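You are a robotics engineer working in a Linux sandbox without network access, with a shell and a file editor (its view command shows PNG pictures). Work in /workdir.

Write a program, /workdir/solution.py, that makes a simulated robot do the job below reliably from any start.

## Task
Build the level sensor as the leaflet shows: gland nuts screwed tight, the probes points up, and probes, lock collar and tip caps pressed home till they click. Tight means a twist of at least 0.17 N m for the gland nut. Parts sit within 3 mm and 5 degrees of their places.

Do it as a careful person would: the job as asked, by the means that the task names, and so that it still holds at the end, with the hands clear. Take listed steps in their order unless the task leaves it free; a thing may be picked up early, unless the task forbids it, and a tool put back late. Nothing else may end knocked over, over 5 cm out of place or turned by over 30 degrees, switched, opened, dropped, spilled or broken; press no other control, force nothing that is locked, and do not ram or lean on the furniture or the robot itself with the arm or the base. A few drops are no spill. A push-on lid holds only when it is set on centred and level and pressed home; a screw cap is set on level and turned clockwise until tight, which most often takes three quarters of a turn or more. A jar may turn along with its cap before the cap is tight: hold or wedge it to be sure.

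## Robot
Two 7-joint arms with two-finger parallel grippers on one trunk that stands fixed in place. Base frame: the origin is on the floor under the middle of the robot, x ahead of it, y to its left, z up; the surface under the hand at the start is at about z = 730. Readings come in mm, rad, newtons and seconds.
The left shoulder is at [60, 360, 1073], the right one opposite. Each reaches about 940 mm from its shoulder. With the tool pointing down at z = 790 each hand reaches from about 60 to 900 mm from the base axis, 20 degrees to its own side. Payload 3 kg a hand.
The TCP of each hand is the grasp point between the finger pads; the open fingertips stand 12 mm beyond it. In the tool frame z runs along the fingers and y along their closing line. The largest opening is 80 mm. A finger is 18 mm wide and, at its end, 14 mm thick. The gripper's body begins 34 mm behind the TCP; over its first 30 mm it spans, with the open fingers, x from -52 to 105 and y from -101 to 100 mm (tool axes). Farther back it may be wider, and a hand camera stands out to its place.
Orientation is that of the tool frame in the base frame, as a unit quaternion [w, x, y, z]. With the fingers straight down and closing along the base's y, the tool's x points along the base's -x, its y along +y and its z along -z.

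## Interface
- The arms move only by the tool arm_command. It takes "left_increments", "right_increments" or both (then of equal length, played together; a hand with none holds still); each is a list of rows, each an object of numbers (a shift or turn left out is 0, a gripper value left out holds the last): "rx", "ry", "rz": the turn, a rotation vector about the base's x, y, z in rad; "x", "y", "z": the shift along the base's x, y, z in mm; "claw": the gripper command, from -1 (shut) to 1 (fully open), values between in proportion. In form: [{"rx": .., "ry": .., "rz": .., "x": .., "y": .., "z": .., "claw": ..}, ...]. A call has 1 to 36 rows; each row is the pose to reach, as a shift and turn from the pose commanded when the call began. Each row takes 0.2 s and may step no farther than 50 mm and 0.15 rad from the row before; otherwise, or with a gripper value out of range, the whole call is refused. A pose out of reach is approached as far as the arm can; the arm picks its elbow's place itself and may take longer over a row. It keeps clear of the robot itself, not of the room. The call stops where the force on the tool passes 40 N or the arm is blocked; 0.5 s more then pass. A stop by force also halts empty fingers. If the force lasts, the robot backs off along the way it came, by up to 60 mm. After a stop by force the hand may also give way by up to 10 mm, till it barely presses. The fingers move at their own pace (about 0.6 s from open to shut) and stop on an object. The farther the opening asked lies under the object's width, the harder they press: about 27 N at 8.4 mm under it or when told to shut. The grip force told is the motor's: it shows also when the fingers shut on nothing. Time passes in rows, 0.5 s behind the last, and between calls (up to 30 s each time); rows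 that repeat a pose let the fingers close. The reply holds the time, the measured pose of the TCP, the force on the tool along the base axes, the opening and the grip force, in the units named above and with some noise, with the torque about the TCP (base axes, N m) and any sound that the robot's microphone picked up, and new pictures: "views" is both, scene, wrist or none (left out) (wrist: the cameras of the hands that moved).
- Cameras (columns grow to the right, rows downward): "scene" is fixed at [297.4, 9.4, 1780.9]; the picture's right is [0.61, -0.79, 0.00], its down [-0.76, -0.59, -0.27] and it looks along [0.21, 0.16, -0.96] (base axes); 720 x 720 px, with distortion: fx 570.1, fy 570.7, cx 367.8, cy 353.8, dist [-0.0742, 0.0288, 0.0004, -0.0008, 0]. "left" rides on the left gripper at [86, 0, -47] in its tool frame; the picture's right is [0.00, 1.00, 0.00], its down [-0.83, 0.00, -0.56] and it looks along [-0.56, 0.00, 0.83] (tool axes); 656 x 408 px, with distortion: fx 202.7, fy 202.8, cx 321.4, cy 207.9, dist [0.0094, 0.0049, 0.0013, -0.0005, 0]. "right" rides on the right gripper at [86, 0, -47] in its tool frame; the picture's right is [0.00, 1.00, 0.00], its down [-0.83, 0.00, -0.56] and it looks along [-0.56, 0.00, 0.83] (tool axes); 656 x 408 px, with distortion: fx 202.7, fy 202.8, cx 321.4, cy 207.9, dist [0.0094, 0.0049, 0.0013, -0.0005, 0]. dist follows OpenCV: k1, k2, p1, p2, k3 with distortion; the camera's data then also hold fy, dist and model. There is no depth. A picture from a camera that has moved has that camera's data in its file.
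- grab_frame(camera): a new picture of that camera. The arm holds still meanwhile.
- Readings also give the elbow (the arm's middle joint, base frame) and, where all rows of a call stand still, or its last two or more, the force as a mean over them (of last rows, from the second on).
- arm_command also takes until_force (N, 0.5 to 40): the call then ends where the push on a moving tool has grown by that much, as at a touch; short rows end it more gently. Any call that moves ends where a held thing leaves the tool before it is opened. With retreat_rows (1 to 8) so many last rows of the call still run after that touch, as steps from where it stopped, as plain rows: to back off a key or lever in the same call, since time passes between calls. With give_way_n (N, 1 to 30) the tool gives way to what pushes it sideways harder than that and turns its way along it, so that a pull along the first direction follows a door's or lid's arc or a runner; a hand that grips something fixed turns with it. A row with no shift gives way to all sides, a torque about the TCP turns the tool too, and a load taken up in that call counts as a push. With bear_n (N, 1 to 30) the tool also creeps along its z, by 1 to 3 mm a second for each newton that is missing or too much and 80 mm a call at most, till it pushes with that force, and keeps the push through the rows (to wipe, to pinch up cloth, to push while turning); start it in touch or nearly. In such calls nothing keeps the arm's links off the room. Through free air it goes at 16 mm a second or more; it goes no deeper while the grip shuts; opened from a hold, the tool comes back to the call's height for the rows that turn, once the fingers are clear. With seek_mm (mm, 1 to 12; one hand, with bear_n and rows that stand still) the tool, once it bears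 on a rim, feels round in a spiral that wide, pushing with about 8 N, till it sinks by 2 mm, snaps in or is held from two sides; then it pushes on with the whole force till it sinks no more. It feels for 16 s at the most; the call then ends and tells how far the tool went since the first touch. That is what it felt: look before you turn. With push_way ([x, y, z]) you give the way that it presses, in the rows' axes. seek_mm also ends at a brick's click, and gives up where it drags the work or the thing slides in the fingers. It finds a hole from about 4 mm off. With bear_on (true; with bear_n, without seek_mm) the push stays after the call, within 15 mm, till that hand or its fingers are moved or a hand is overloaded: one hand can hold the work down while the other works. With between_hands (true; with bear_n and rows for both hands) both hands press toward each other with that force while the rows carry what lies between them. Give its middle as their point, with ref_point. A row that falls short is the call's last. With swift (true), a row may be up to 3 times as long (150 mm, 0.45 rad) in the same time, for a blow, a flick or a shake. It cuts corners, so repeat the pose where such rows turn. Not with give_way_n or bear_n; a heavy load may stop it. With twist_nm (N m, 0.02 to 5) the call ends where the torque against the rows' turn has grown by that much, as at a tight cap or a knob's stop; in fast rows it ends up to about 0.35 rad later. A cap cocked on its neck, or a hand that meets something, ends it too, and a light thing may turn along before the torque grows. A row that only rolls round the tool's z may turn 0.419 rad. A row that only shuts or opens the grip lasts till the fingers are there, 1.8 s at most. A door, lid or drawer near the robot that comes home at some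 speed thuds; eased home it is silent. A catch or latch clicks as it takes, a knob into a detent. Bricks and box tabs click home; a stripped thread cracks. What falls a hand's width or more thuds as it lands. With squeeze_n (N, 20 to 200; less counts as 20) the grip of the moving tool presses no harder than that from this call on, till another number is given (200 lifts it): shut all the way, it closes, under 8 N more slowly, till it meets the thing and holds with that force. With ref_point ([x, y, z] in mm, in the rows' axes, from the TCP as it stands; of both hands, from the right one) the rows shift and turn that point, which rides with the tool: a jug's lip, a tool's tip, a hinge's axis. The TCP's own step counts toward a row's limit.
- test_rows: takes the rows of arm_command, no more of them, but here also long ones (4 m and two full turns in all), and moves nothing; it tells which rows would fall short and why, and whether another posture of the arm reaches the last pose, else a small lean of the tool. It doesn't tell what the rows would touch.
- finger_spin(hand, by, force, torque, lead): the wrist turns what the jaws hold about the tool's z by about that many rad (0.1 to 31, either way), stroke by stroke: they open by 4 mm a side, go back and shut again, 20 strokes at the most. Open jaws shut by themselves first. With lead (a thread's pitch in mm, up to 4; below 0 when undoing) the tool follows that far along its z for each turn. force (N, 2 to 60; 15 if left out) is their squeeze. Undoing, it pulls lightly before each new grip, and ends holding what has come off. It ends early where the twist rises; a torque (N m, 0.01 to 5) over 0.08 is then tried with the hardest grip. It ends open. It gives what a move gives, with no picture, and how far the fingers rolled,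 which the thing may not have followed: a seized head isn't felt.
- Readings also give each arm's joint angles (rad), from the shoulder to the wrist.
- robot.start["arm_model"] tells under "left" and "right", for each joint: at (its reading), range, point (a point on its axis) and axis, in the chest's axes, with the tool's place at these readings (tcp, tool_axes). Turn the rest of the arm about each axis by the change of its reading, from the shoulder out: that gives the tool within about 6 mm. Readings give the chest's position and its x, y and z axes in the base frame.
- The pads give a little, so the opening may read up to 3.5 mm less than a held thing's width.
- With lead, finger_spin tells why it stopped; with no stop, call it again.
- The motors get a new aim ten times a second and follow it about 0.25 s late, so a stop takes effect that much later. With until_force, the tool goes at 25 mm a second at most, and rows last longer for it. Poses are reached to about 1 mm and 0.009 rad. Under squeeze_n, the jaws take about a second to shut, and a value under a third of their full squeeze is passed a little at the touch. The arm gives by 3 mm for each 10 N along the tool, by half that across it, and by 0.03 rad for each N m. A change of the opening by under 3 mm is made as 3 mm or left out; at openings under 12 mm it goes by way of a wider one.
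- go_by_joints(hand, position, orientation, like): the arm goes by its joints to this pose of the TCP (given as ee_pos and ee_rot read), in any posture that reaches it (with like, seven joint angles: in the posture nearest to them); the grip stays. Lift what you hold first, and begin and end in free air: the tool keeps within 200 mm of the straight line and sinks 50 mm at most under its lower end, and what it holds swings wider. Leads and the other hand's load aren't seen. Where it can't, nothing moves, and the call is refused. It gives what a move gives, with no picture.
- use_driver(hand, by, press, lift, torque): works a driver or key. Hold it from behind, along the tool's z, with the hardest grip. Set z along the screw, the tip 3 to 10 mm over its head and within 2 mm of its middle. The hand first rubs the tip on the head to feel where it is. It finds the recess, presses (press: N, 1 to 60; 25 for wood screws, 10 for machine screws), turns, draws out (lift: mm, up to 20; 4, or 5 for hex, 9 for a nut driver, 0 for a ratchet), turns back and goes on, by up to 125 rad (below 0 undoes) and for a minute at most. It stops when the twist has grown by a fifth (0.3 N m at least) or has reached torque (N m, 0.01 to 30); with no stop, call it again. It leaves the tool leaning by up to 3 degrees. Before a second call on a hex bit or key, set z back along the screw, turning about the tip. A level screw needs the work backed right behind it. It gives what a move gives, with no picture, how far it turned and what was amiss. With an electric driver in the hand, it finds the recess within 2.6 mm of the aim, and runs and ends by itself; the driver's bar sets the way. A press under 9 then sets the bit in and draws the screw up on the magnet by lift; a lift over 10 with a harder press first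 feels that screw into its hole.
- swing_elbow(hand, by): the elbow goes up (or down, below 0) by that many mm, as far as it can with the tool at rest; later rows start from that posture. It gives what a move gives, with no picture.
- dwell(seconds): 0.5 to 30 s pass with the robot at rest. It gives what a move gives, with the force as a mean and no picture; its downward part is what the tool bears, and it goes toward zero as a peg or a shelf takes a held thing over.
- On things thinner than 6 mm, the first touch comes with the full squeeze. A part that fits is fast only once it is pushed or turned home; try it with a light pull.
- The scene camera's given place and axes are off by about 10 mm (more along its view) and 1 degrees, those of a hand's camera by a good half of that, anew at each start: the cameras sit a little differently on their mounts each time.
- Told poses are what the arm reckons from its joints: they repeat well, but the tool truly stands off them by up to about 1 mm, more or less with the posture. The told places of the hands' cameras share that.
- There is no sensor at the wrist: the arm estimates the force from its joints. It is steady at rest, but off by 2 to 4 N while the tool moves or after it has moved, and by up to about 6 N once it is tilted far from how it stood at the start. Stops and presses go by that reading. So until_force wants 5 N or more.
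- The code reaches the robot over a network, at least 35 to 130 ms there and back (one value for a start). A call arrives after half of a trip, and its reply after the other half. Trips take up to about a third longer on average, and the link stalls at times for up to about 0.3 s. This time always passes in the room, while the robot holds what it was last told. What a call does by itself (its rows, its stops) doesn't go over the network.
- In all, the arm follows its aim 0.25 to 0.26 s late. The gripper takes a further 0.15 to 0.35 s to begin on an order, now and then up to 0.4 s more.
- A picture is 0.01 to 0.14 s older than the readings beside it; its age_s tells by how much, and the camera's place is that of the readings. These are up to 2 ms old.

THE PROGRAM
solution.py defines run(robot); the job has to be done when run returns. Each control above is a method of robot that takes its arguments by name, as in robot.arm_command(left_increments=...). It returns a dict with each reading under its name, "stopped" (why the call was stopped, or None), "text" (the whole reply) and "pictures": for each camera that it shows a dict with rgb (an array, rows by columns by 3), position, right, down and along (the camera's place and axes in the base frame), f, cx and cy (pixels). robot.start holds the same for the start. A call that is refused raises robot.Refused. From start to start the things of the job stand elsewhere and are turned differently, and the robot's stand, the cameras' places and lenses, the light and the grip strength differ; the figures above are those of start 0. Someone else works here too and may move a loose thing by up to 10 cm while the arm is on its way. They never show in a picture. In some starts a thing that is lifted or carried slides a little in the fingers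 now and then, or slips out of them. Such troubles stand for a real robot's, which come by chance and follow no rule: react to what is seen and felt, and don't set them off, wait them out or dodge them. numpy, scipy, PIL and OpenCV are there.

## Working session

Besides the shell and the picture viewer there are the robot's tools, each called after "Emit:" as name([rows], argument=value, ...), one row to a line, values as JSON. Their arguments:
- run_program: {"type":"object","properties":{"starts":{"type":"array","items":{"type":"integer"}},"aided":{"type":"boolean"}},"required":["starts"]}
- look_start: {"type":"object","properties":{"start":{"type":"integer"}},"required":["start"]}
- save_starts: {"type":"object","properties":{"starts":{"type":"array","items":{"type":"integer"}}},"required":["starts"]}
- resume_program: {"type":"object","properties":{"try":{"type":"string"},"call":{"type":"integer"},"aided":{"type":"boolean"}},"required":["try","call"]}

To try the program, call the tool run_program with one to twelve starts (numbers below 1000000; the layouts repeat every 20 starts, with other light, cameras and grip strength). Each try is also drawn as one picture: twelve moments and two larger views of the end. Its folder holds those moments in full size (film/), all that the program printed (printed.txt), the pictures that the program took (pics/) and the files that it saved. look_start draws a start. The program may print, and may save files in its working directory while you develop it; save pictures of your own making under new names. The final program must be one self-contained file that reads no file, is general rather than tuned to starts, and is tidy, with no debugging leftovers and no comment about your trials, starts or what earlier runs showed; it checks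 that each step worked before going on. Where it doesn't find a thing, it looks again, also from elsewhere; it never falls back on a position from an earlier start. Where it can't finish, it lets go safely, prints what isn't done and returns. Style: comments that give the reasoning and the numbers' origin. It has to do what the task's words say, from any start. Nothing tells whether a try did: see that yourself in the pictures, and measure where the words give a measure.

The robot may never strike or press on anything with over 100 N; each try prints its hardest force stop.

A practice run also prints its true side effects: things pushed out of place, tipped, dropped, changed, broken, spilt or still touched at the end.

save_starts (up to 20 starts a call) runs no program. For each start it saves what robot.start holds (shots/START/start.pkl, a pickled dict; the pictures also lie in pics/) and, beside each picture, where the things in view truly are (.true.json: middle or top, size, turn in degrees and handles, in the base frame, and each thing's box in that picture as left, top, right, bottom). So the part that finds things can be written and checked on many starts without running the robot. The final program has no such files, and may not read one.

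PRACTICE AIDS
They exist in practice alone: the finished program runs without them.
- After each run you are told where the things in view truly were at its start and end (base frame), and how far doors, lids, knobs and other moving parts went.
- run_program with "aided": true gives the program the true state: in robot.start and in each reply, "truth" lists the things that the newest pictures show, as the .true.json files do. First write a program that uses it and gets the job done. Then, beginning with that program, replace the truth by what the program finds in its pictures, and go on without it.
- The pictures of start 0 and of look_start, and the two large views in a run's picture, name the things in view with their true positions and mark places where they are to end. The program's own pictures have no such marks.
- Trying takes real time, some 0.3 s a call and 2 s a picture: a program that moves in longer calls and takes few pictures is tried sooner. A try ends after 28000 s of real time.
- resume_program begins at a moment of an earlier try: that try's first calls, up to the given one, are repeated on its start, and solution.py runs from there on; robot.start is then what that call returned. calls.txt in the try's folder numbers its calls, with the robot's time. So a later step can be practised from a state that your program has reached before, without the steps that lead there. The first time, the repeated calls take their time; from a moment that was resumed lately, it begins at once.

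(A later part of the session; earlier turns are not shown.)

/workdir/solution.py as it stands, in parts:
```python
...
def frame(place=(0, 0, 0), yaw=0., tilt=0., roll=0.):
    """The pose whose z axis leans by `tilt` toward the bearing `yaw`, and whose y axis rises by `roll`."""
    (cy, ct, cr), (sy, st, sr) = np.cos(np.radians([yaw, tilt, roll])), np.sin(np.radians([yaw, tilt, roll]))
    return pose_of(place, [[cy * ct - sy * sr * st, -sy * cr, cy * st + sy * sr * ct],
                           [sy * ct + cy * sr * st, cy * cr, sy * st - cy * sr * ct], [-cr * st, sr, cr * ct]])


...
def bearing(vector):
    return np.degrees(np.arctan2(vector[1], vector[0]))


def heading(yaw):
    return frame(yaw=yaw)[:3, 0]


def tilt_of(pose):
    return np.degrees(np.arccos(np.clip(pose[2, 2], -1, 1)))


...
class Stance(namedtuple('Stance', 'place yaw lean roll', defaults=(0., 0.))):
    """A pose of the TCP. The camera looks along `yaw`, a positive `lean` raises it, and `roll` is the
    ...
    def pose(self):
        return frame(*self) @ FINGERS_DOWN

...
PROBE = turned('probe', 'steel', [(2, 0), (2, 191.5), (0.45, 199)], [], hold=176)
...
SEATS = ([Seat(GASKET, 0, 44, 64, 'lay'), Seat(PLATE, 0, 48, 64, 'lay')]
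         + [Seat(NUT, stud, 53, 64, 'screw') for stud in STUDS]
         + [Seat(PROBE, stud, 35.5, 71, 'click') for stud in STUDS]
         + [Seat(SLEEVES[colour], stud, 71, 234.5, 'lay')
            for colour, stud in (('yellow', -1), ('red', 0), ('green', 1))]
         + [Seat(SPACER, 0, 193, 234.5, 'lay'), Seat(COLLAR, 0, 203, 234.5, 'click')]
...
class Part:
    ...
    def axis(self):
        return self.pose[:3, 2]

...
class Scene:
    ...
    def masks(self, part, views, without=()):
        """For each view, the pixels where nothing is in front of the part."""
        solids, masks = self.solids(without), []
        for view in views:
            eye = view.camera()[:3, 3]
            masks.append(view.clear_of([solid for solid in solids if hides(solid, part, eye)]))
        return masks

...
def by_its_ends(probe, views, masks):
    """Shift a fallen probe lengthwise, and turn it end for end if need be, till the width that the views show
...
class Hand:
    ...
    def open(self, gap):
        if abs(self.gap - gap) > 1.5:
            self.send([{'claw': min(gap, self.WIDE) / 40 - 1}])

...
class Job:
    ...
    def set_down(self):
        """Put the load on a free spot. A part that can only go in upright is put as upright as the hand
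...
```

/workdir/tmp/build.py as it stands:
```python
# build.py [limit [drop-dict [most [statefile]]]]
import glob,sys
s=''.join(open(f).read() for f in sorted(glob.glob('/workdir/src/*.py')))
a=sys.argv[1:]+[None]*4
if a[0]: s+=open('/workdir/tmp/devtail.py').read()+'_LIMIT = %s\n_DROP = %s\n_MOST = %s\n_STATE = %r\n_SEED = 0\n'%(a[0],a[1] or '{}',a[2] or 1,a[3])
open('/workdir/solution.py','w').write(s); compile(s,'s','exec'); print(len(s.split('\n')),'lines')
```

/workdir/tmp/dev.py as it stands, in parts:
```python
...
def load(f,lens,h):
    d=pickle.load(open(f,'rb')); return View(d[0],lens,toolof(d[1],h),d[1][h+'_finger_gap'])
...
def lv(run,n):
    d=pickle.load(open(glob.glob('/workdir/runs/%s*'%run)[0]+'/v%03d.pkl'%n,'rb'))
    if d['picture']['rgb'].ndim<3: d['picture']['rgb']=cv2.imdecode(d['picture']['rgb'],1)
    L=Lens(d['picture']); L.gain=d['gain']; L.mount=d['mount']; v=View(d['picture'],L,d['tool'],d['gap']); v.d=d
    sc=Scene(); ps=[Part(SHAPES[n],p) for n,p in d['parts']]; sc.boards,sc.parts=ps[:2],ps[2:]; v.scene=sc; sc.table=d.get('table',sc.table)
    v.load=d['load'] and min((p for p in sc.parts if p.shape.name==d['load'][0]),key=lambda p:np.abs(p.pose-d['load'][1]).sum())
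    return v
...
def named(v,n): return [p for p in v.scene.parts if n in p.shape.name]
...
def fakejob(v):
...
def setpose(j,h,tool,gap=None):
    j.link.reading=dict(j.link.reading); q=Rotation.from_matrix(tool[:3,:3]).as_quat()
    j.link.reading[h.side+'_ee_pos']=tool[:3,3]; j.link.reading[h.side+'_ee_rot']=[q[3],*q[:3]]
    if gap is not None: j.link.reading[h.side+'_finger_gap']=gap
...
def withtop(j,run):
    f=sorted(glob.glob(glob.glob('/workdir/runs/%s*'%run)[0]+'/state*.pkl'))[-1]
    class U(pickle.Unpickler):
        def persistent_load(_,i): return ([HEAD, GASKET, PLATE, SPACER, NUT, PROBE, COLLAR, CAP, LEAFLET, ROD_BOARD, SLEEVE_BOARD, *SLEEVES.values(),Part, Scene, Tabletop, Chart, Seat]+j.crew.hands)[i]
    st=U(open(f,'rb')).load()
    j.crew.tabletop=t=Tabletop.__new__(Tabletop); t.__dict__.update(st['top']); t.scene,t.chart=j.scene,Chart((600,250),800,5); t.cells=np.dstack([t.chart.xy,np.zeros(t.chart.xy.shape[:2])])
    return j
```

View /workdir/tmp/a.png

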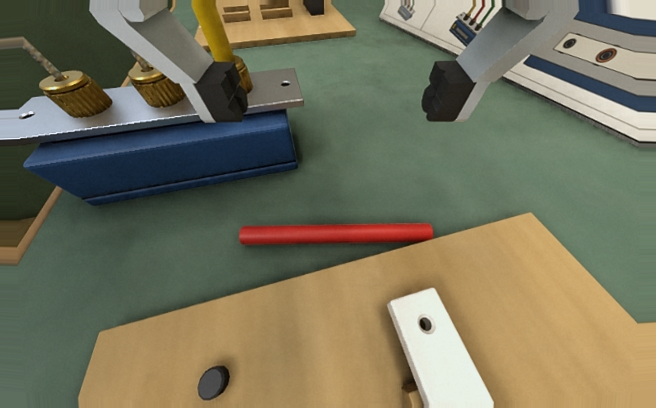

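```bash
cd /workdir && cat > tmp/t61.py <<'E'
exec(open('/workdir/tmp/dev.py').read())
cases=pickle.load(open('tmp/lying.pkl','rb'))
for k,(run,ns,t) in enumerate(cases[1:]):
    vs=[lv(run,n) for n in ns]; sc=vs[-1].scene; c=np.array(t['centre']); a=heading(t['yaw']+(90 if k<8 else -90))
    p=min((q for q in sc.parts if q.shape is PROBE),key=lambda q:np.linalg.norm(q.middle-c))
    q,s=by_its_ends(p,vs,sc.masks(p,vs,[p]))
    print(run,len(vs),'before',p.middle-c,'after',q.middle-c,'RIGHT' if q.axis@a>0 else 'WRONG','%.2f'%s)
# set_down
v=lv('018_start28',169); j=withtop(fakejob(v),'018_start28')
class Stop(Exception): pass
for name,g in (('cap',frame((0,0,2),0,90)@frame((0,0,-11))),('cap',frame((0,0,2),90,90)@frame((0,0,-11))),('red',frame((0,0,2),0,90)@frame((0,0,-30))),('red',frame((0,0,118),0,180)),('collar',frame((0,0,2),0,90)@frame((0,0,-5)))):
    p=named(v,name)[0]; h=j.hand; h.load,h.grip,h.load_width=p,g,p.shape.width; setpose(j,h,Stance(np.array([600.,0,900]),0).pose,p.shape.width)
    def tr(ch):
        ch=sorted(ch,key=lambda c:c.cost); print(name,len(ch),'%.1fs'%(time.time()-t0)); 
        for c in ch[:2]: print('  %.0f'%c.cost,c.then.place,c.then[1:],'tilt %.0f bearing %.0f'%(tilt_of(c.then.pose@g),bearing((c.then.pose@g)[:,2])))
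        raise Stop
    h.travel=tr; t0=time.time()
    try: j.set_down()
    except Stop: pass
E
python tmp/t61.py; python tmp/build.py 17; python -c "
import ast;exec(open('/workdir/solution.py').read().replace(\"open('log.txt', 'w')\",\"open('/dev/null','w')\"));print(len(SEATS))"
```

```text
017_start35 7 before [ 0.38 -1.15  0.  ] after [ 0.28 -0.66  0.  ] RIGHT 1.26
018_start24 7 before [1.71 1.17 0.  ] after [-0.24  0.7   0.  ] RIGHT 1.42
018_start24 7 before [4.58 1.76 0.  ] after [-2.25 -2.41  0.  ] RIGHT 1.31
018_start24 7 before [56.57 28.71 -2.71] after [37.87 39.32 -2.71] RIGHT 0.34
018_start26 7 before [ 29.74 -25.62  -3.83] after [ 29.73 -23.12  -3.82] RIGHT 0.55
018_start28 7 before [-12.18 -15.57   0.  ] after [-0.82  0.28  0.  ] RIGHT 1.28
018_start28 7 before [3.34 0.51 0.  ] after [-1.15  0.63  0.  ] RIGHT 1.18
018_start30 7 before [ 0.21 -5.32  0.  ] after [ 0.23 -0.32  0.  ] RIGHT 1.53
018_start30 7 before [-50.21 -45.08  50.44] after [-46.45 -49.76  50.44] WRONG 0.38
018_start30 7 before [-1.16  1.19 -0.39] after [-0.83  0.82 -0.38] RIGHT 1.58
cap 177 0.3s
  71 [602.55 368.58 742.7 ] (210, np.float64(0.0), 0.0) tilt 90 bearing 30
  71 [603.58 367.55 742.7 ] (240, np.float64(0.0), 0.0) tilt 90 bearing 60
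cap 60 0.1s
  73 [603.58 367.55 742.7 ] (330, np.int64(0), 0.0) tilt 90 bearing 60
  75 [602.55 368.58 742.7 ] (300, np.int64(0), 0.0) tilt 90 bearing 30
red 158 0.3s
  220 [740.   327.48 767.75] (90, np.float64(70.0), 0.0) tilt 20 bearing -90
  240 [575.5  768.15 742.7 ] (300, np.float64(0.0), 0.0) tilt 90 bearing 120
red 276 0.3s
  108 [740.  315.  848.7] (210, np.float64(0.0), 0.0) tilt 0 bearing 30
  108 [740.  315.  848.7] (270, np.float64(0.0), 0.0) tilt 0 bearing 90
collar 46 0.1s
  208 [730.   356.53 745.69] (90, np.float64(50.0), 0.0) tilt 40 bearing -90
  215 [730.77 356.33 745.69] (60, np.float64(50.0), 0.0) tilt 40 bearing -120
2224 lines
16
```

Emit:
run_program(starts=[26,28,30,32,35,36,41,42,43,44,45,47], aided=true)

```text
start 26: the program ran to its end; ended at 1519 s after 869 calls; force stops 0; side effects: none; picture: runs/020_start26/film.png
truly, at the start (base frame, mm): sensor head middle [410.0, 139.0, 762.0], turned 84.0 degrees; flange gasket middle [393.0, 465.0, 753.0], turned -90.0 degrees; mounting plate middle [465.0, 465.0, 753.0], turned -90.0 degrees; yellow sleeve middle [545.0, -190.0, 800.0], turned -90.0 degrees; red sleeve middle [545.0, -245.0, 800.0], turned -90.0 degrees; green sleeve middle [545.0, -135.0, 800.0], turned -90.0 degrees; spacer bar middle [475.0, -115.0, 755.0], turned -90.0 degrees; gland nut middle [637.0, -41.0, 739.0], turned 3.0 degrees; ground probe middle [540.0, 550.0, 842.0], turned -90.0 degrees; tip cap middle [363.0, -220.0, 745.0], turned -149.0 degrees; gland nut middle [307.0, -91.0, 739.0], turned 115.0 degrees; ground probe middle [539.0, 500.0, 842.0], turned -90.0 degrees; tip cap middle [480.0, -269.0, 745.0], turned 59.0 degrees; gland nut middle [328.0, -252.0, 748.0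], turned -90.0 degrees; ground probe middle [540.0, 450.0, 842.0], turned -90.0 degrees; tip cap middle [514.0, -157.0, 745.0], turned 95.0 degrees
truly, at the end (base frame, mm): sensor head middle [432.0, 112.0, 762.0], turned 0.0 degrees; mounting plate middle [422.0, 112.0, 780.0], turned 0.0 degrees; yellow sleeve middle [376.0, 112.0, 862.0], turned -39.0 degrees; red sleeve middle [422.0, 112.0, 862.0], turned -21.0 degrees; green sleeve middle [468.0, 112.0, 862.0], turned -30.0 degrees; spacer bar middle [422.0, 112.0, 927.0], turned 0.0 degrees; gland nut middle [422.0, 112.0, 792.0], turned 35.0 degrees; ground probe middle [376.0, 112.0, 865.0], turned -150.0 degrees; tip cap middle [468.0, 112.0, 960.0], turned -13.0 degrees; gland nut middle [468.0, 112.0, 792.0], turned -163.0 degrees; tip cap middle [422.0, 112.0, 960.0], turned -23.0 degrees; gland nut middle [376.0, 112.0, 792.0], turned -26.0 degrees; ground probe middle [468.0, 112.0, 865.0], turned -161.0 degrees; tip cap middle [376.0, 112.0, 960.0], turned 115.0 degrees; lock collar middle [422.0, 112.0, 938.0], turned 29.0 degrees; rod board middle [455.0, 465.0, 751.0], turned -90.0 degrees
Trying again: the lock collar is not where it was.
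The level sensor is built.

start 28: the program ran to its end; ended at 1971 s after 1270 calls; force stops 0; side effects: none; picture: runs/020_start28/film.png
truly, at the start (base frame, mm): sensor head middle [704.0, 289.0, 762.0], turned -144.0 degrees; flange gasket middle [593.0, 565.0, 753.0], turned -90.0 degrees; mounting plate middle [665.0, 565.0, 753.0], turned -90.0 degrees; yellow sleeve middle [745.0, -90.0, 800.0], turned -90.0 degrees; red sleeve middle [745.0, -145.0, 800.0], turned -90.0 degrees; green sleeve middle [745.0, -35.0, 800.0], turned -90.0 degrees; spacer bar middle [675.0, -15.0, 755.0], turned -90.0 degrees; gland nut middle [562.0, 82.0, 743.0], turned 33.0 degrees; ground probe middle [739.0, 650.0, 842.0], turned -90.0 degrees; tip cap middle [557.0, -82.0, 745.0], turned -140.0 degrees; gland nut middle [623.0, 94.0, 739.0], turned -60.0 degrees; ground probe middle [739.0, 600.0, 842.0], turned -90.0 degrees; tip cap middle [628.0, -37.0, 745.0], turned 119.0 degrees; gland nut middle [514.0, -45.0, 743.0], turned -162.0 degrees; ground probe middle [739.0, 550.0, 842.0], turned -90.0 degrees; tip cap middle [806.0, -52.0, 736.0], turned 6.0 degrees
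truly, at the end (base frame, mm): sensor head middle [554.0, 203.0, 762.0], turned 180.0 degrees; flange gasket middle [564.0, 203.0, 776.0], turned 0.0 degrees; mounting plate middle [564.0, 203.0, 780.0], turned 0.0 degrees; yellow sleeve middle [610.0, 203.0, 862.0], turned -99.0 degrees; red sleeve middle [564.0, 203.0, 862.0], turned -76.0 degrees; green sleeve middle [518.0, 203.0, 862.0], turned -49.0 degrees; spacer bar middle [564.0, 203.0, 927.0], turned 0.0 degrees; gland nut middle [518.0, 203.0, 792.0], turned 10.0 degrees; ground probe middle [610.0, 203.0, 865.0], turned -151.0 degrees; tip cap middle [564.0, 203.0, 960.0], turned -116.0 degrees; gland nut middle [610.0, 202.0, 792.0], turned 29.0 degrees; tip cap middle [518.0, 203.0, 960.0], turned 143.0 degrees; gland nut middle [564.0, 203.0, 792.0], turned -46.0 degrees; ground probe middle [518.0, 203.0, 866.0], turned -161.0 degrees; tip cap middle [806.0, -52.0, 736.0], turned 6.0 degrees; lock collar middle [564.0, 203.0, 938.0], turned -9.0 degrees
Trying again: the gland nut slipped out of the fingers.
Trying again: the gland nut slipped out of the fingers.
Trying again: the gland nut is no longer where it was.
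Trying again: the left arm found no way to where it has to go.
Trying again: the left arm found no way to where it has to go.
Trying again: the left arm found no way to where it has to go.
Trying again: the left arm found no way to where it has to go.
Trying again: the left arm found no way to where it has to go.
Trying again: the left arm found no way to where it has to go.
Trying again: the left arm found no way to where it has to go.
Trying again: the left arm found no way to where it has to go.
Trying again: the left arm found no way to where it has to go.
Trying again: the left arm found no way to where it has to go.
Trying again: the left arm found no way to where it has to go.
Trying again: the sensor head was not where it had been.
Trying again: the left arm found no way to where it has to go.
Trying again: the sensor head was not where it had been.
Trying again: the sensor head was not where it had been.
Trying again: the left arm found no way to where it has to go.
Trying again: the sensor head was not where it had been.
Trying again: the sensor head was not where it had been.
Trying again: the sensor head was not where it had been.
Trying again: the sensor head was not where it had been.
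Not done: tip cap on the outer stud.

start 30: the program ran to its end; ended at 1696 s after 863 calls; force stops 0; side effects: none; picture: runs/020_start30/film.png
truly, at the start (base frame, mm): sensor head middle [565.0, 301.0, 762.0], turned 53.0 degrees; flange gasket middle [449.0, 565.0, 753.0], turned -90.0 degrees; mounting plate middle [521.0, 565.0, 753.0], turned -90.0 degrees; yellow sleeve middle [595.0, -90.0, 800.0], turned -90.0 degrees; red sleeve middle [595.0, -145.0, 800.0], turned -90.0 degrees; green sleeve middle [595.0, -35.0, 800.0], turned -90.0 degrees; spacer bar middle [525.0, -15.0, 755.0], turned -90.0 degrees; gland nut middle [463.0, 80.0, 744.0], turned 96.0 degrees; ground probe middle [595.0, 649.0, 842.0], turned -90.0 degrees; tip cap middle [627.0, -109.0, 745.0], turned 32.0 degrees; gland nut middle [418.0, 88.0, 739.0], turned -177.0 degrees; ground probe middle [595.0, 599.0, 842.0], turned -90.0 degrees; tip cap middle [481.0, -66.0, 745.0], turned -159.0 degrees; ground probe middle [595.0, 549.0, 842.0], turned -90.0 degrees; tip cap middle [548.0, -179.0, 745.0], turned -165.0 degrees; lock collar middle [515.0, -84.0, 744.0], turned -25.0 degrees
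truly, at the end (base frame, mm): sensor head middle [424.0, 213.0, 762.0], turned -2.0 degrees; flange gasket middle [414.0, 214.0, 776.0], turned -2.0 degrees; mounting plate middle [414.0, 214.0, 780.0], turned -2.0 degrees; yellow sleeve middle [369.0, 216.0, 862.0], turned -41.0 degrees; red sleeve middle [415.0, 213.0, 862.0], turned -27.0 degrees; green sleeve middle [460.0, 212.0, 862.0], turned -34.0 degrees; spacer bar middle [414.0, 213.0, 927.0], turned -3.0 degrees; gland nut middle [415.0, 214.0, 792.0], turned 122.0 degrees; ground probe middle [369.0, 216.0, 865.0], turned -170.0 degrees; tip cap middle [415.0, 214.0, 960.0], turned -164.0 degrees; gland nut middle [461.0, 212.0, 792.0], turned 140.0 degrees; ground probe middle [415.0, 214.0, 865.0], turned -172.0 degrees; tip cap middle [461.0, 212.0, 960.0], turned -1.0 degrees; gland nut middle [369.0, 216.0, 792.0], turned 20.0 degrees; ground probe middle [461.0, 212.0, 865.0], turned -141.0 degrees; tip cap middle [369.0, 216.0, 960.0], turned 171.0 degrees
The level sensor is built.

start 32: the program ran to its end; ended at 1648 s after 941 calls; force stops 0; side effects: none; picture: runs/020_start32/film.png
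truly, at the start (base frame, mm): sensor head middle [571.0, 372.0, 762.0], turned -57.0 degrees; flange gasket middle [443.0, 615.0, 753.0], turned -90.0 degrees; mounting plate middle [515.0, 615.0, 753.0], turned -90.0 degrees; yellow sleeve middle [595.0, -40.0, 800.0], turned -90.0 degrees; red sleeve middle [595.0, -95.0, 800.0], turned -90.0 degrees; green sleeve middle [595.0, 15.0, 800.0], turned -90.0 degrees; spacer bar middle [525.0, 35.0, 755.0], turned -90.0 degrees; gland nut middle [402.0, 129.0, 744.0], turned 145.0 degrees; ground probe middle [589.0, 700.0, 842.0], turned -90.0 degrees; tip cap middle [496.0, -47.0, 745.0], turned -15.0 degrees; gland nut middle [452.0, 143.0, 739.0], turned -135.0 degrees; ground probe middle [589.0, 650.0, 842.0], turned -90.0 degrees; tip cap middle [387.0, -57.0, 745.0], turned -30.0 degrees; gland nut middle [644.0, -125.0, 744.0], turned -166.0 degrees; ground probe middle [590.0, 600.0, 842.0], turned -90.0 degrees; tip cap middle [645.0, -76.0, 736.0], turned 24.0 degrees
truly, at the end (base frame, mm): sensor head middle [428.0, 244.0, 762.0], turned -3.0 degrees; flange gasket middle [418.0, 244.0, 776.0], turned -3.0 degrees; mounting plate middle [418.0, 244.0, 780.0], turned -2.0 degrees; yellow sleeve middle [372.0, 247.0, 862.0], turned -42.0 degrees; red sleeve middle [419.0, 244.0, 862.0], turned -53.0 degrees; green sleeve middle [465.0, 242.0, 862.0], turned -74.0 degrees; spacer bar middle [418.0, 244.0, 927.0], turned -3.0 degrees; gland nut middle [419.0, 244.0, 792.0], turned 164.0 degrees; ground probe middle [373.0, 247.0, 865.0], turned -172.0 degrees; tip cap middle [465.0, 241.0, 960.0], turned -22.0 degrees; gland nut middle [465.0, 241.0, 792.0], turned -110.0 degrees; tip cap middle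 [419.0, 244.0, 960.0], turned 53.0 degrees; gland nut middle [373.0, 247.0, 792.0], turned 60.0 degrees; ground probe middle [465.0, 242.0, 865.0], turned -165.0 degrees; tip cap middle [373.0, 247.0, 960.0], turned -24.0 degrees; lock collar middle [419.0, 244.0, 938.0], turned 27.0 degrees
Trying again: the gland nut slipped out of the fingers.
Trying again: the tip cap was hard to get at.
The level sensor is built.

start 35: the program ran to its end; ended at 1579 s after 958 calls; force stops 0; side effects: none; picture: runs/020_start35/film.png
truly, at the start (base frame, mm): sensor head middle [648.0, 229.0, 762.0], turned 40.0 degrees; flange gasket middle [543.0, 465.0, 753.0], turned -90.0 degrees; mounting plate middle [615.0, 465.0, 753.0], turned -90.0 degrees; yellow sleeve middle [695.0, -190.0, 800.0], turned -90.0 degrees; red sleeve middle [695.0, -245.0, 800.0], turned -90.0 degrees; green sleeve middle [695.0, -135.0, 800.0], turned -90.0 degrees; spacer bar middle [625.0, -115.0, 755.0], turned -90.0 degrees; gland nut middle [456.0, -41.0, 739.0], turned 98.0 degrees; ground probe middle [689.0, 550.0, 842.0], turned -90.0 degrees; tip cap middle [589.0, -217.0, 745.0], turned 17.0 degrees; gland nut middle [734.0, -134.0, 748.0], turned 23.0 degrees; ground probe middle [689.0, 500.0, 842.0], turned -90.0 degrees; tip cap middle [753.0, -208.0, 736.0], turned 13.0 degrees; gland nut middle [491.0, -173.0, 748.0], turned -15.0 degrees; ground probe middle [689.0, 450.0, 842.0], turned -90.0 degrees; tip cap middle [622.0, -235.0, 745.0], turned -56.0 degrees
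truly, at the end (base frame, mm): sensor head middle [536.0, 134.0, 762.0], turned 0.0 degrees; flange gasket middle [527.0, 133.0, 776.0], turned 0.0 degrees; mounting plate middle [527.0, 134.0, 780.0], turned 0.0 degrees; yellow sleeve middle [480.0, 134.0, 862.0], turned -36.0 degrees; red sleeve middle [527.0, 134.0, 862.0], turned -10.0 degrees; green sleeve middle [572.0, 133.0, 862.0], turned -99.0 degrees; spacer bar middle [526.0, 134.0, 927.0], turned 0.0 degrees; gland nut middle [572.0, 133.0, 792.0], turned 20.0 degrees; ground probe middle [480.0, 134.0, 865.0], turned -150.0 degrees; tip cap middle [572.0, 133.0, 960.0], turned -96.0 degrees; gland nut middle [480.0, 134.0, 792.0], turned 60.0 degrees; tip cap middle [480.0, 134.0, 960.0], turned 90.0 degrees; gland nut middle [526.0, 134.0, 792.0], turned -58.0 degrees; ground probe middle [573.0, 133.0, 865.0], turned -150.0 degrees; tip cap middle [526.0, 134.0, 960.0], turned -177.0 degrees; lock collar middle [526.0, 134.0, 938.0], turned -83.0 degrees
Trying again: the gland nut slipped out of the fingers.
Trying again: the gland nut was hard to get at.
Trying again: the tip cap is no longer where it was.
Trying again: the tip cap slipped out of the fingers.
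The level sensor is built.

start 36: the program ran to its end; ended at 2580 s after 1657 calls; force stops 0; side effects: none; picture: runs/020_start36/film.png
truly, at the start (base frame, mm): sensor head middle [655.0, 261.0, 762.0], turned 45.0 degrees; flange gasket middle [543.0, 515.0, 753.0], turned -90.0 degrees; mounting plate middle [615.0, 515.0, 753.0], turned -90.0 degrees; yellow sleeve middle [695.0, -140.0, 800.0], turned -90.0 degrees; red sleeve middle [695.0, -195.0, 800.0], turned -90.0 degrees; green sleeve middle [695.0, -85.0, 800.0], turned -90.0 degrees; spacer bar middle [625.0, -65.0, 755.0], turned -90.0 degrees; gland nut middle [558.0, -43.0, 748.0], turned 96.0 degrees; ground probe middle [689.0, 600.0, 842.0], turned -90.0 degrees; tip cap middle [541.0, -149.0, 745.0], turned 47.0 degrees; gland nut middle [719.0, -39.0, 748.0], turned -156.0 degrees; ground probe middle [689.0, 550.0, 842.0], turned -90.0 degrees; tip cap middle [527.0, -237.0, 736.0], turned -178.0 degrees; gland nut middle [727.0, -92.0, 748.0], turned 7.0 degrees; ground probe middle [689.0, 500.0, 842.0], turned -90.0 degrees; tip cap middle [624.0, -211.0, 745.0], turned 21.0 degrees
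truly, at the end (base frame, mm): sensor head middle [537.0, 131.0, 762.0], turned -3.0 degrees; flange gasket middle [527.0, 131.0, 776.0], turned -3.0 degrees; mounting plate middle [527.0, 131.0, 780.0], turned -2.0 degrees; yellow sleeve middle [482.0, 133.0, 862.0], turned -41.0 degrees; red sleeve middle [528.0, 131.0, 862.0], turned -23.0 degrees; green sleeve middle [574.0, 129.0, 862.0], turned -92.0 degrees; spacer bar middle [528.0, 131.0, 927.0], turned -1.0 degrees; gland nut middle [573.0, 129.0, 792.0], turned 88.0 degrees; ground probe middle [528.0, 131.0, 865.0], turned -171.0 degrees; tip cap middle [539.0, -148.0, 745.0], turned 170.0 degrees; gland nut middle [527.0, 131.0, 792.0], turned 36.0 degrees; ground probe middle [574.0, 129.0, 866.0], turned -152.0 degrees; tip cap middle [527.0, -237.0, 736.0], turned -178.0 degrees; gland nut middle [481.0, 133.0, 792.0], turned 117.0 degrees; ground probe middle [482.0, 132.0, 865.0], turned 76.0 degrees; tip cap middle [624.0, -209.0, 745.0], turned 85.0 degrees
Trying again: the gland nut was hard to get at.
Trying again: the probe slipped out of the fingers.
Trying again: the probe at the cable gland did not click.
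Trying again: the probe at the cable gland did not click.
Trying again: the probe at the cable gland did not click.
Trying again: the lock collar slipped out of the fingers.
Trying again: a lock collar is nowhere to be seen.
Trying again: a lock collar is nowhere to be seen.
Trying again: a lock collar is nowhere to be seen.
Trying again: a lock collar is nowhere to be seen.
Not done: lock collar in the middle; tip cap at the cable gland; tip cap in the middle; tip cap on the outer stud.

start 41: the program ran to its end; ended at 1549 s after 918 calls; force stops 0; side effects: none; picture: runs/020_start41/film.png
truly, at the start (base frame, mm): sensor head middle [709.0, 312.0, 762.0], turned 133.0 degrees; flange gasket middle [543.0, 615.0, 753.0], turned -90.0 degrees; mounting plate middle [615.0, 615.0, 753.0], turned -90.0 degrees; yellow sleeve middle [695.0, -40.0, 800.0], turned -90.0 degrees; red sleeve middle [695.0, -95.0, 800.0], turned -90.0 degrees; green sleeve middle [695.0, 15.0, 800.0], turned -90.0 degrees; spacer bar middle [625.0, 35.0, 755.0], turned -90.0 degrees; gland nut middle [478.0, 83.0, 748.0], turned 16.0 degrees; ground probe middle [689.0, 700.0, 842.0], turned -90.0 degrees; tip cap middle [576.0, -28.0, 745.0], turned 7.0 degrees; gland nut middle [714.0, 60.0, 748.0], turned 98.0 degrees; ground probe middle [689.0, 650.0, 842.0], turned -90.0 degrees; tip cap middle [731.0, -142.0, 736.0], turned -96.0 degrees; gland nut middle [639.0, -145.0, 742.0], turned -180.0 degrees; ground probe middle [689.0, 600.0, 842.0], turned -90.0 degrees; tip cap middle [452.0, -83.0, 736.0], turned 124.0 degrees
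truly, at the end (base frame, mm): sensor head middle [510.0, 182.0, 762.0], turned 179.0 degrees; mounting plate middle [519.0, 182.0, 780.0], turned -1.0 degrees; yellow sleeve middle [565.0, 182.0, 862.0], turned -50.0 degrees; red sleeve middle [519.0, 182.0, 862.0], turned -35.0 degrees; green sleeve middle [474.0, 183.0, 862.0], turned -40.0 degrees; spacer bar middle [520.0, 182.0, 927.0], turned -1.0 degrees; gland nut middle [473.0, 183.0, 792.0], turned -23.0 degrees; ground probe middle [565.0, 182.0, 865.0], turned -162.0 degrees; tip cap middle [473.0, 183.0, 960.0], turned 102.0 degrees; gland nut middle [519.0, 182.0, 792.0], turned 82.0 degrees; ground probe middle [519.0, 182.0, 865.0], turned -162.0 degrees; tip cap middle [565.0, 182.0, 960.0], turned 13.0 degrees; gland nut middle [565.0, 182.0, 792.0], turned -75.0 degrees; ground probe middle [473.0, 183.0, 865.0], turned -150.0 degrees; tip cap middle [519.0, 182.0, 960.0], turned -143.0 degrees; lock collar middle [519.0, 182.0, 938.0], turned 95.0 degrees
Trying again: the gasket slipped out of the fingers.
The level sensor is built.

start 42: the program ran to its end; ended at 1488 s after 842 calls; force stops 0; side effects: none; picture: runs/020_start42/film.png
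truly, at the start (base frame, mm): sensor head middle [574.0, 221.0, 762.0], turned 107.0 degrees; flange gasket middle [493.0, 565.0, 753.0], turned -90.0 degrees; mounting plate middle [565.0, 565.0, 753.0], turned -90.0 degrees; yellow sleeve middle [645.0, -90.0, 800.0], turned -90.0 degrees; red sleeve middle [645.0, -145.0, 800.0], turned -90.0 degrees; green sleeve middle [645.0, -35.0, 800.0], turned -90.0 degrees; spacer bar middle [575.0, -15.0, 755.0], turned -90.0 degrees; gland nut middle [657.0, 35.0, 748.0], turned 75.0 degrees; ground probe middle [639.0, 650.0, 842.0], turned -90.0 degrees; tip cap middle [527.0, -119.0, 745.0], turned -25.0 degrees; gland nut middle [491.0, 16.0, 748.0], turned -109.0 degrees; ground probe middle [639.0, 600.0, 842.0], turned -90.0 degrees; tip cap middle [521.0, -188.0, 740.0], turned -84.0 degrees; gland nut middle [700.0, -146.0, 742.0], turned 94.0 degrees; ground probe middle [639.0, 550.0, 842.0], turned -90.0 degrees; tip cap middle [465.0, -65.0, 745.0], turned 7.0 degrees
truly, at the end (base frame, mm): sensor head middle [459.0, 184.0, 762.0], turned -180.0 degrees; mounting plate middle [469.0, 184.0, 780.0], turned 1.0 degrees; yellow sleeve middle [515.0, 184.0, 862.0], turned -39.0 degrees; red sleeve middle [468.0, 184.0, 862.0], turned -50.0 degrees; green sleeve middle [423.0, 184.0, 862.0], turned -31.0 degrees; spacer bar middle [469.0, 184.0, 927.0], turned 1.0 degrees; gland nut middle [468.0, 184.0, 792.0], turned 82.0 degrees; ground probe middle [515.0, 184.0, 865.0], turned -161.0 degrees; tip cap middle [468.0, 184.0, 960.0], turned -27.0 degrees; gland nut middle [422.0, 184.0, 792.0], turned -137.0 degrees; ground probe middle [469.0, 184.0, 865.0], turned -160.0 degrees; tip cap middle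 [514.0, 184.0, 960.0], turned -37.0 degrees; gland nut middle [514.0, 184.0, 792.0], turned -126.0 degrees; tip cap middle [422.0, 184.0, 960.0], turned -60.0 degrees; lock collar middle [468.0, 184.0, 938.0], turned -61.0 degrees; rod board middle [555.0, 565.0, 751.0], turned -90.0 degrees
The level sensor is built.

start 43: the program ran to its end; ended at 1985 s after 1078 calls; force stops 1, the hardest at 40 N; side effects: none; picture: runs/020_start43/film.png
truly, at the start (base frame, mm): sensor head middle [666.0, 179.0, 762.0], turned 1.0 degrees; flange gasket middle [493.0, 465.0, 753.0], turned -90.0 degrees; mounting plate middle [565.0, 465.0, 753.0], turned -90.0 degrees; yellow sleeve middle [640.0, -186.0, 800.0], turned -87.0 degrees; red sleeve middle [642.0, -241.0, 800.0], turned -87.0 degrees; green sleeve middle [637.0, -132.0, 800.0], turned -87.0 degrees; spacer bar middle [566.0, -115.0, 755.0], turned -87.0 degrees; gland nut middle [485.0, -133.0, 748.0], turned -78.0 degrees; ground probe middle [639.0, 550.0, 842.0], turned -90.0 degrees; tip cap middle [673.0, -197.0, 745.0], turned 100.0 degrees; gland nut middle [710.0, -53.0, 739.0], turned 26.0 degrees; ground probe middle [640.0, 500.0, 842.0], turned -90.0 degrees; tip cap middle [395.0, -267.0, 736.0], turned -29.0 degrees; gland nut middle [599.0, -269.0, 748.0], turned -109.0 degrees; ground probe middle [640.0, 450.0, 842.0], turned -90.0 degrees; tip cap middle [406.0, -191.0, 736.0], turned 179.0 degrees
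truly, at the end (base frame, mm): sensor head middle [483.0, 108.0, 762.0], turned -3.0 degrees; flange gasket middle [473.0, 109.0, 776.0], turned -3.0 degrees; mounting plate middle [474.0, 109.0, 780.0], turned -3.0 degrees; yellow sleeve middle [429.0, 111.0, 862.0], turned -19.0 degrees; red sleeve middle [474.0, 109.0, 862.0], turned -70.0 degrees; green sleeve middle [520.0, 106.0, 862.0], turned -41.0 degrees; spacer bar middle [474.0, 109.0, 927.0], turned -3.0 degrees; gland nut middle [520.0, 106.0, 792.0], turned -120.0 degrees; ground probe middle [428.0, 111.0, 865.0], turned -166.0 degrees; tip cap middle [520.0, 106.0, 960.0], turned -1.0 degrees; gland nut middle [474.0, 109.0, 792.0], turned -5.0 degrees; ground probe middle [474.0, 109.0, 866.0], turned -154.0 degrees; tip cap middle [474.0, 109.0, 960.0], turned 48.0 degrees; gland nut middle [428.0, 111.0, 792.0], turned -71.0 degrees; ground probe middle [520.0, 106.0, 865.0], turned -164.0 degrees; tip cap middle [428.0, 111.0, 960.0], turned -156.0 degrees
Trying again: the gasket slipped out of the fingers.
Trying again: the gasket was hard to get at.
Trying again: the red sleeve slipped out of the fingers.
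Trying again: the sensor head was not where it had been.
Trying again: the right arm was stopped: stopped in row 1 (right hand): the force on the tool passed its limit at 40 N (the readings are from after the stop); the commanded pose is now the measured one.
The level sensor is built.

start 44: the program ran to its end; ended at 1318 s after 1046 calls; force stops 3, the hardest at 48 N; side effects: none; picture: runs/020_start44/film.png
truly, at the start (base frame, mm): sensor head middle [625.0, 45.0, 762.0], turned 172.0 degrees; flange gasket middle [493.0, 415.0, 753.0], turned -90.0 degrees; mounting plate middle [565.0, 415.0, 753.0], turned -90.0 degrees; yellow sleeve middle [645.0, -240.0, 800.0], turned -90.0 degrees; red sleeve middle [645.0, -295.0, 800.0], turned -90.0 degrees; green sleeve middle [645.0, -185.0, 800.0], turned -90.0 degrees; spacer bar middle [575.0, -165.0, 755.0], turned -90.0 degrees; gland nut middle [521.0, -56.0, 739.0], turned -13.0 degrees; ground probe middle [639.0, 500.0, 842.0], turned -90.0 degrees; tip cap middle [512.0, -260.0, 745.0], turned -56.0 degrees; gland nut middle [416.0, -162.0, 744.0], turned 76.0 degrees; ground probe middle [639.0, 450.0, 842.0], turned -90.0 degrees; tip cap middle [430.0, -249.0, 745.0], turned -107.0 degrees; gland nut middle [586.0, -311.0, 748.0], turned -85.0 degrees; ground probe middle [639.0, 400.0, 842.0], turned -90.0 degrees; tip cap middle [628.0, -343.0, 736.0], turned -87.0 degrees
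truly, at the end (base frame, mm): sensor head middle [643.0, 36.0, 762.0], turned -79.0 degrees; flange gasket middle [493.0, 415.0, 753.0], turned -90.0 degrees; mounting plate middle [565.0, 415.0, 753.0], turned -90.0 degrees; yellow sleeve middle [645.0, -240.0, 800.0], turned -90.0 degrees; red sleeve middle [645.0, -295.0, 800.0], turned -90.0 degrees; green sleeve middle [645.0, -185.0, 800.0], turned -90.0 degrees; spacer bar middle [575.0, -165.0, 755.0], turned -90.0 degrees; gland nut middle [521.0, -56.0, 739.0], turned -13.0 degrees; ground probe middle [639.0, 500.0, 842.0], turned -90.0 degrees; tip cap middle [512.0, -260.0, 745.0], turned -56.0 degrees; gland nut middle [416.0, -162.0, 744.0], turned 76.0 degrees; ground probe middle [639.0, 450.0, 842.0], turned -90.0 degrees; tip cap middle [430.0, -249.0, 745.0], turned -107.0 degrees; gland nut middle [586.0, -311.0, 748.0], turned -85.0 degrees; ground probe middle [639.0, 400.0, 842.0], turned -90.0 degrees; tip cap middle [628.0, -343.0, 736.0], turned -87.0 degrees
Trying again: the sensor head is not in sight.
Trying again: the sensor head is not in sight.
Trying again: the sensor head is not in sight.
Trying again: the leaflet is not in sight.
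Trying again: the sensor head is not in sight.
Trying again: the leaflet is not in sight.
Trying again: the sensor head is not in sight.
Trying again: the leaflet is not in sight.
Trying again: the leaflet is not in sight.
Trying again: the leaflet is not in sight.
Trying again: the leaflet is not in sight.
Trying again: the leaflet is not in sight.
Trying again: the outline of the board of the sleeves does not fit.
Trying again: the leaflet is not in sight.
Trying again: the leaflet is not in sight.
Trying again: the leaflet is not in sight.
Trying again: the sensor head is no longer where it was.
Trying again: the sensor head is not where it was.
Trying again: the right arm was stopped: stopped in row 2 (right hand): the force on the tool passed its limit at 44 N (the readings are from after the stop); the commanded pose is now the measured one.
Trying again: the sensor head is not where it was.
Trying again: the left arm was stopped: stopped in row 2 (left hand): the force on the tool passed its limit at 48 N (the readings are from after the stop); the commanded pose is now the measured one.
Trying again: the sensor head is not where it was.
Trying again: the right arm was stopped: stopped in row 2 (right hand): the force on the tool passed its limit at 40 N (the readings are from after the stop); the commanded pose is now the measured one.
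Trying again: the sensor head is not where it was.
Trying again: the sensor head was hard to get at.
Trying again: a sensor head is nowhere to be seen.
Trying again: a sensor head is nowhere to be seen.
Not done: gasket; mounting plate; gland nut at the cable gland; gland nut in the middle; gland nut on the outer stud; probe at the cable gland; probe in the middle; probe on the outer stud; yellow sleeve on the outer stud; red sleeve in the middle; green sleeve at the cable gland; spacer bar; lock collar in the middle; tip cap at the cable gland; tip cap in the middle; tip cap on the outer stud.

start 45: the program ran to its end; ended at 1376 s after 803 calls; force stops 0; side effects: none; picture: runs/020_start45/film.png
truly, at the start (base frame, mm): sensor head middle [632.0, 216.0, 762.0], turned 162.0 degrees; flange gasket middle [543.0, 565.0, 753.0], turned -90.0 degrees; mounting plate middle [615.0, 565.0, 753.0], turned -90.0 degrees; yellow sleeve middle [695.0, -90.0, 800.0], turned -90.0 degrees; red sleeve middle [695.0, -145.0, 800.0], turned -90.0 degrees; green sleeve middle [695.0, -35.0, 800.0], turned -90.0 degrees; spacer bar middle [625.0, -15.0, 755.0], turned -90.0 degrees; gland nut middle [759.0, 3.0, 739.0], turned 49.0 degrees; ground probe middle [689.0, 650.0, 842.0], turned -90.0 degrees; tip cap middle [533.0, -115.0, 750.0], turned -90.0 degrees; gland nut middle [575.0, 18.0, 748.0], turned 45.0 degrees; ground probe middle [689.0, 600.0, 842.0], turned -90.0 degrees; tip cap middle [634.0, -157.0, 745.0], turned -90.0 degrees; gland nut middle [487.0, -143.0, 748.0], turned -5.0 degrees; ground probe middle [689.0, 550.0, 842.0], turned -90.0 degrees; tip cap middle [486.0, -56.0, 745.0], turned 92.0 degrees
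truly, at the end (base frame, mm): sensor head middle [513.0, 139.0, 762.0], turned -180.0 degrees; flange gasket middle [523.0, 139.0, 776.0], turned 1.0 degrees; mounting plate middle [521.0, 139.0, 780.0], turned 0.0 degrees; yellow sleeve middle [568.0, 139.0, 862.0], turned -100.0 degrees; red sleeve middle [522.0, 139.0, 862.0], turned -20.0 degrees; green sleeve middle [477.0, 139.0, 862.0], turned -39.0 degrees; spacer bar middle [523.0, 139.0, 927.0], turned 0.0 degrees; gland nut middle [522.0, 139.0, 792.0], turned 167.0 degrees; ground probe middle [568.0, 139.0, 865.0], turned -169.0 degrees; tip cap middle [522.0, 139.0, 960.0], turned -16.0 degrees; gland nut middle [476.0, 139.0, 792.0], turned 6.0 degrees; ground probe middle [522.0, 139.0, 865.0], turned -161.0 degrees; tip cap middle [568.0, 139.0, 960.0], turned -73.0 degrees; gland nut middle [568.0, 139.0, 792.0], turned -4.0 degrees; ground probe middle [476.0, 139.0, 865.0], turned -150.0 degrees; tip cap middle [476.0, 139.0, 960.0], turned -177.0 degrees
Trying again: the gland nut is no longer where it was.
The level sensor is built.

start 47: the program ran to its end; ended at 1564 s after 817 calls; force stops 0; side effects: none; picture: runs/020_start47/film.png
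truly, at the start (base frame, mm): sensor head middle [510.0, 305.0, 762.0], turned 70.0 degrees; flange gasket middle [393.0, 565.0, 753.0], turned -90.0 degrees; mounting plate middle [465.0, 565.0, 753.0], turned -90.0 degrees; yellow sleeve middle [545.0, -90.0, 800.0], turned -90.0 degrees; red sleeve middle [545.0, -145.0, 800.0], turned -90.0 degrees; green sleeve middle [545.0, -35.0, 800.0], turned -90.0 degrees; spacer bar middle [475.0, -15.0, 755.0], turned -90.0 degrees; gland nut middle [313.0, -38.0, 739.0], turned -74.0 degrees; ground probe middle [540.0, 650.0, 842.0], turned -90.0 degrees; tip cap middle [354.0, -90.0, 745.0], turned -95.0 degrees; gland nut middle [624.0, -5.0, 739.0], turned -14.0 degrees; ground probe middle [539.0, 600.0, 842.0], turned -90.0 degrees; tip cap middle [507.0, -167.0, 745.0], turned 19.0 degrees; gland nut middle [344.0, -160.0, 748.0], turned 103.0 degrees; ground probe middle [540.0, 550.0, 842.0], turned -90.0 degrees; tip cap middle [574.0, -148.0, 745.0], turned -175.0 degrees
truly, at the end (base frame, mm): sensor head middle [430.0, 214.0, 762.0], turned -5.0 degrees; flange gasket middle [420.0, 215.0, 776.0], turned -5.0 degrees; mounting plate middle [420.0, 215.0, 780.0], turned -5.0 degrees; yellow sleeve middle [374.0, 219.0, 862.0], turned -67.0 degrees; red sleeve middle [420.0, 215.0, 862.0], turned -36.0 degrees; green sleeve middle [466.0, 211.0, 862.0], turned -45.0 degrees; spacer bar middle [420.0, 215.0, 927.0], turned -5.0 degrees; gland nut middle [466.0, 211.0, 792.0], turned -105.0 degrees; ground probe middle [374.0, 219.0, 865.0], turned -166.0 degrees; tip cap middle [466.0, 211.0, 960.0], turned -16.0 degrees; gland nut middle [420.0, 215.0, 792.0], turned 99.0 degrees; tip cap middle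 [420.0, 215.0, 960.0], turned -84.0 degrees; gland nut middle [374.0, 219.0, 792.0], turned 140.0 degrees; ground probe middle [466.0, 211.0, 865.0], turned -155.0 degrees; tip cap middle [374.0, 219.0, 960.0], turned 156.0 degrees; lock collar middle [420.0, 215.0, 938.0], turned 117.0 degrees
The level sensor is built.
```

```bash
cd /workdir; cat tmp/seg.sh; grep -v "look v" runs/020_start44/log.txt | cut -c1-220 | head -70
```

```text
#!/bin/bash
# seg.sh run from_pattern nlines [width]
grep -v 'fit(track)\|track True' runs/$1*/log.txt | grep -m1 -A${3:-40} -- "$2" | sed 's/stopped in row [0-9]* ([a-z]* hand): //; s/arm_command/cmd/' | cut -c1-${4:-170}
   6.0 #6     fit(find_leaflet) 0.59 leaflet d [-5.9 -2.1  0. ] 
  24.3 #20   best 0.35 gland nut [ 584.6 -309.8  748. ] t0 err [-1.4  1.2  0. ] truetilt 0
  24.3 #20   best 0.39 gland nut [ 417.2 -162.4  739. ] t0 err [ 1.2 -0.4 -5. ] truetilt 33
  24.3 #20   best 0.28 gland nut [520.  -55.7 739. ] t0 err [-1.   0.3  0. ] truetilt 0
  24.3 #20   best 0.29 gland nut [ 645.4 -233.5  750.8] t90 err [59.4 77.5  2.8] truetilt 0
  24.3 #20   best 0.26 gland nut [ 427.2 -168.8  750.8] t90 err [11.2 -6.8  6.8] truetilt 33
  24.3 #20   best 0.21 gland nut [ 368.3 -437.   748.8] t35 err [-217.7 -126.     0.8] truetilt 0
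  24.3 #20   best 0.00 gland nut [ 764.1 -170.4  739. ] t0 err [178.1 140.6  -9. ] truetilt 0
  24.3 #20   best 0.81 lock collar [ 575.4 -263.1  735. ] t0 
  24.3 #20   best 0.14 lock collar [ 643.9 -294.5  746.8] t90 
  24.3 #20   best 0.30 tip cap [ 512.5 -261.1  744.8] t90 err [ 0.5 -1.1 -0.2] truetilt 90
  24.3 #20   best 0.31 tip cap [ 625.4 -341.2  735.8] t90 err [-2.6  1.8 -0.2] truetilt 90
  24.3 #20   best 0.28 tip cap [ 430.4 -248.6  744.8] t90 err [ 0.4  0.4 -0.2] truetilt 90
  24.3 #20   best 0.10 tip cap [ 328.  -223.8  735.8] t90 err [-102.    25.2   -9.2] truetilt 90
  24.3 #20   best 0.22 tip cap [ 317.2 -412.1  735.8] t90 err [-112.8 -163.1   -9.2] truetilt 90
  24.3 #20   best 0.00 tip cap [ 319.9 -161.1  735.8] t90 err [-110.1   87.9   -9.2] truetilt 90
  24.3 #20   best 0.00 tip cap [ 320.2 -185.2  741. ] t0 err [-109.8   63.8   -4. ] truetilt 90
  49.4 #37     fit(find_leaflet) 0.62 leaflet d [-9.8 -0.4  0. ] 
  49.4 #37   best 0.35 sensor head [634.5  43.7 751.5] t0 err [  9.5  -1.3 -10.5] truetilt 0
  49.4 #37   best 0.35 sensor head [634.5  43.7 751.5] t0 err [  9.5  -1.3 -10.5] truetilt 0
  49.4 #37   best 0.34 sensor head [634.5  43.3 751.5] t0 err [  9.5  -1.7 -10.5] truetilt 0
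  49.4 #37 MISHAP in survey the sensor head is not in sight
  58.4 #43     fit(find_leaflet) 0.58 leaflet d [-10.5  -0.5   0. ] 
  76.6 #57   best 0.34 gland nut [ 584.9 -308.6  748. ] t180 err [-1.1  2.4  0. ] truetilt 0
  76.6 #57   best 0.42 gland nut [ 417.  -162.5  739. ] t0 err [ 1.  -0.5 -5. ] truetilt 33
  76.6 #57   best 0.35 gland nut [520.3 -58.1 739. ] t0 err [-0.7 -2.1  0. ] truetilt 0
  76.6 #57   best 0.30 gland nut [ 646.7 -233.8  750.8] t90 err [60.7 77.2  2.8] truetilt 0
  76.6 #57   best 0.33 gland nut [ 423.5 -167.7  741.8] t90 err [ 7.5 -5.7 -2.2] truetilt 33
  76.6 #57   best 0.00 gland nut [ 761.4 -173.7  739. ] t0 err [175.4 137.3  -9. ] truetilt 0
  76.6 #57   best 0.00 gland nut [ 783.7 -264.2  739. ] t0 err [197.7  46.8  -9. ] truetilt 0
  76.6 #57   best 0.50 lock collar [ 575.2 -263.   744. ] t0 
  76.6 #57   best 0.15 lock collar [ 643.5 -294.9  746.8] t90 
  76.6 #57   best 0.43 tip cap [ 626.7 -341.3  735.8] t90 err [-1.3  1.7 -0.2] truetilt 90
  76.6 #57   best 0.38 tip cap [ 511.9 -260.   744.8] t90 err [-0.1 -0.  -0.2] truetilt 90
  76.6 #57   best 0.38 tip cap [ 430.  -249.3  744.8] t90 err [ 0.  -0.3 -0.2] truetilt 90
  76.6 #57   best 0.00 tip cap [ 317.5 -162.8  735.8] t90 err [-112.5   86.2   -9.2] truetilt 90
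  76.6 #57   best 0.02 tip cap [323.3 -89.9 741. ] t0 err [-106.7  159.1   -4. ] truetilt 90
  76.6 #57   best 0.13 tip cap [ 321.1 -443.4  735.8] t90 err [-108.9 -194.4   -9.2] truetilt 90
  76.6 #57   best 0.11 tip cap [461.4  10.4 734.9] t121 err [ 31.4 259.4 -10.1] truetilt 90
 104.0 #75     fit(find_leaflet) 0.63 leaflet d [-10.   -1.1   0. ] 
 104.0 #75   best 0.38 sensor head [633.8  37.9 751.5] t0 err [  8.8  -7.1 -10.5] truetilt 0
 104.0 #75   best 0.38 sensor head [633.8  37.9 751.5] t0 err [  8.8  -7.1 -10.5] truetilt 0
 104.0 #75   best 0.38 sensor head [633.8  37.9 751.5] t0 err [  8.8  -7.1 -10.5] truetilt 0
 104.0 #75 MISHAP in survey the sensor head is not in sight
 111.0 #81     fit(find_leaflet) 0.50 leaflet d [ 7.  -1.7  0. ] 
 129.4 #95   best 0.37 gland nut [ 587.3 -308.9  748. ] t0 err [1.3 2.1 0. ] truetilt 0
 129.4 #95   best 0.46 gland nut [ 416.5 -165.4  739. ] t0 err [ 0.5 -3.4 -5. ] truetilt 33
 129.4 #95   best 0.31 gland nut [517.5 -59.7 739. ] t0 err [-3.5 -3.7  0. ] truetilt 0
 129.4 #95   best 0.32 gland nut [ 646.1 -232.   750.8] t90 err [60.1 79.   2.8] truetilt 0
 129.4 #95   best 0.39 gland nut [ 421.8 -167.5  741.8] t90 err [ 5.8 -5.5 -2.2] truetilt 33
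 129.4 #95   best 0.00 gland nut [ 784.6 -257.   739. ] t0 err [198.6  54.   -9. ] truetilt 0
 129.4 #95   best 0.27 gland nut [ 584.6 -296.9  750.8] t90 err [-1.4 14.1  2.8] truetilt 0
 129.4 #95   best 0.42 lock collar [ 576.5 -262.6  744. ] t0 
 129.4 #95   best 0.21 lock collar [ 645.8 -293.1  742.3] t94 
 129.4 #95   best 0.20 lock collar [ 645.6 -293.1  743. ] t86 
 129.4 #95   best 0.35 tip cap [ 628.9 -339.6  735.8] t90 err [ 0.9  3.4 -0.2] truetilt 90
 129.4 #95   best 0.31 tip cap [ 512.7 -260.6  744.8] t90 err [ 0.7 -0.6 -0.2] truetilt 90
 129.4 #95   best 0.33 tip cap [ 431.2 -251.5  744.8] t90 err [ 1.2 -2.5 -0.2] truetilt 90
 129.4 #95   best 0.06 tip cap [426.4  31.4 741. ] t0 err [ -3.6 280.4  -4. ] truetilt 90
 129.4 #95   best 0.07 tip cap [454.   25.3 735.8] t90 err [ 24.  274.3  -9.2] truetilt 90
 129.4 #95   best 0.08 tip cap [ 779.5 -349.2  735.8] t90 err [151.5  -6.2  -0.2] truetilt 90
 129.4 #95   best 0.16 tip cap [ 312.6 -431.1  750.7] t50 err [-117.4 -182.1    5.7] truetilt 90
 154.9 #111     fit(find_leaflet) 0.43 leaflet d [0.4 0.8 0. ] 
 154.9 #111   best 0.29 sensor head [627.6  38.4 751.5] t0 err [  2.6  -6.6 -10.5] truetilt 0
 154.9 #111   best 0.29 sensor head [627.5  38.3 751.5] t0 err [  2.5  -6.7 -10.5] truetilt 0
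 154.9 #111   best 0.29 sensor head [627.5  38.4 751.5] t0 err [  2.5  -6.6 -10.5] truetilt 0
 154.9 #111 MISHAP in survey the sensor head is not in sight
 162.4 #117     fit(find_leaflet) 0.17 leaflet d [-33.4   1.2   0. ] 
 162.4 #117 MISHAP in survey the leaflet is not in sight
 165.7 #123     fit(find_leaflet) 0.46 leaflet d [ 1.5 -6.1  0. ] 
```

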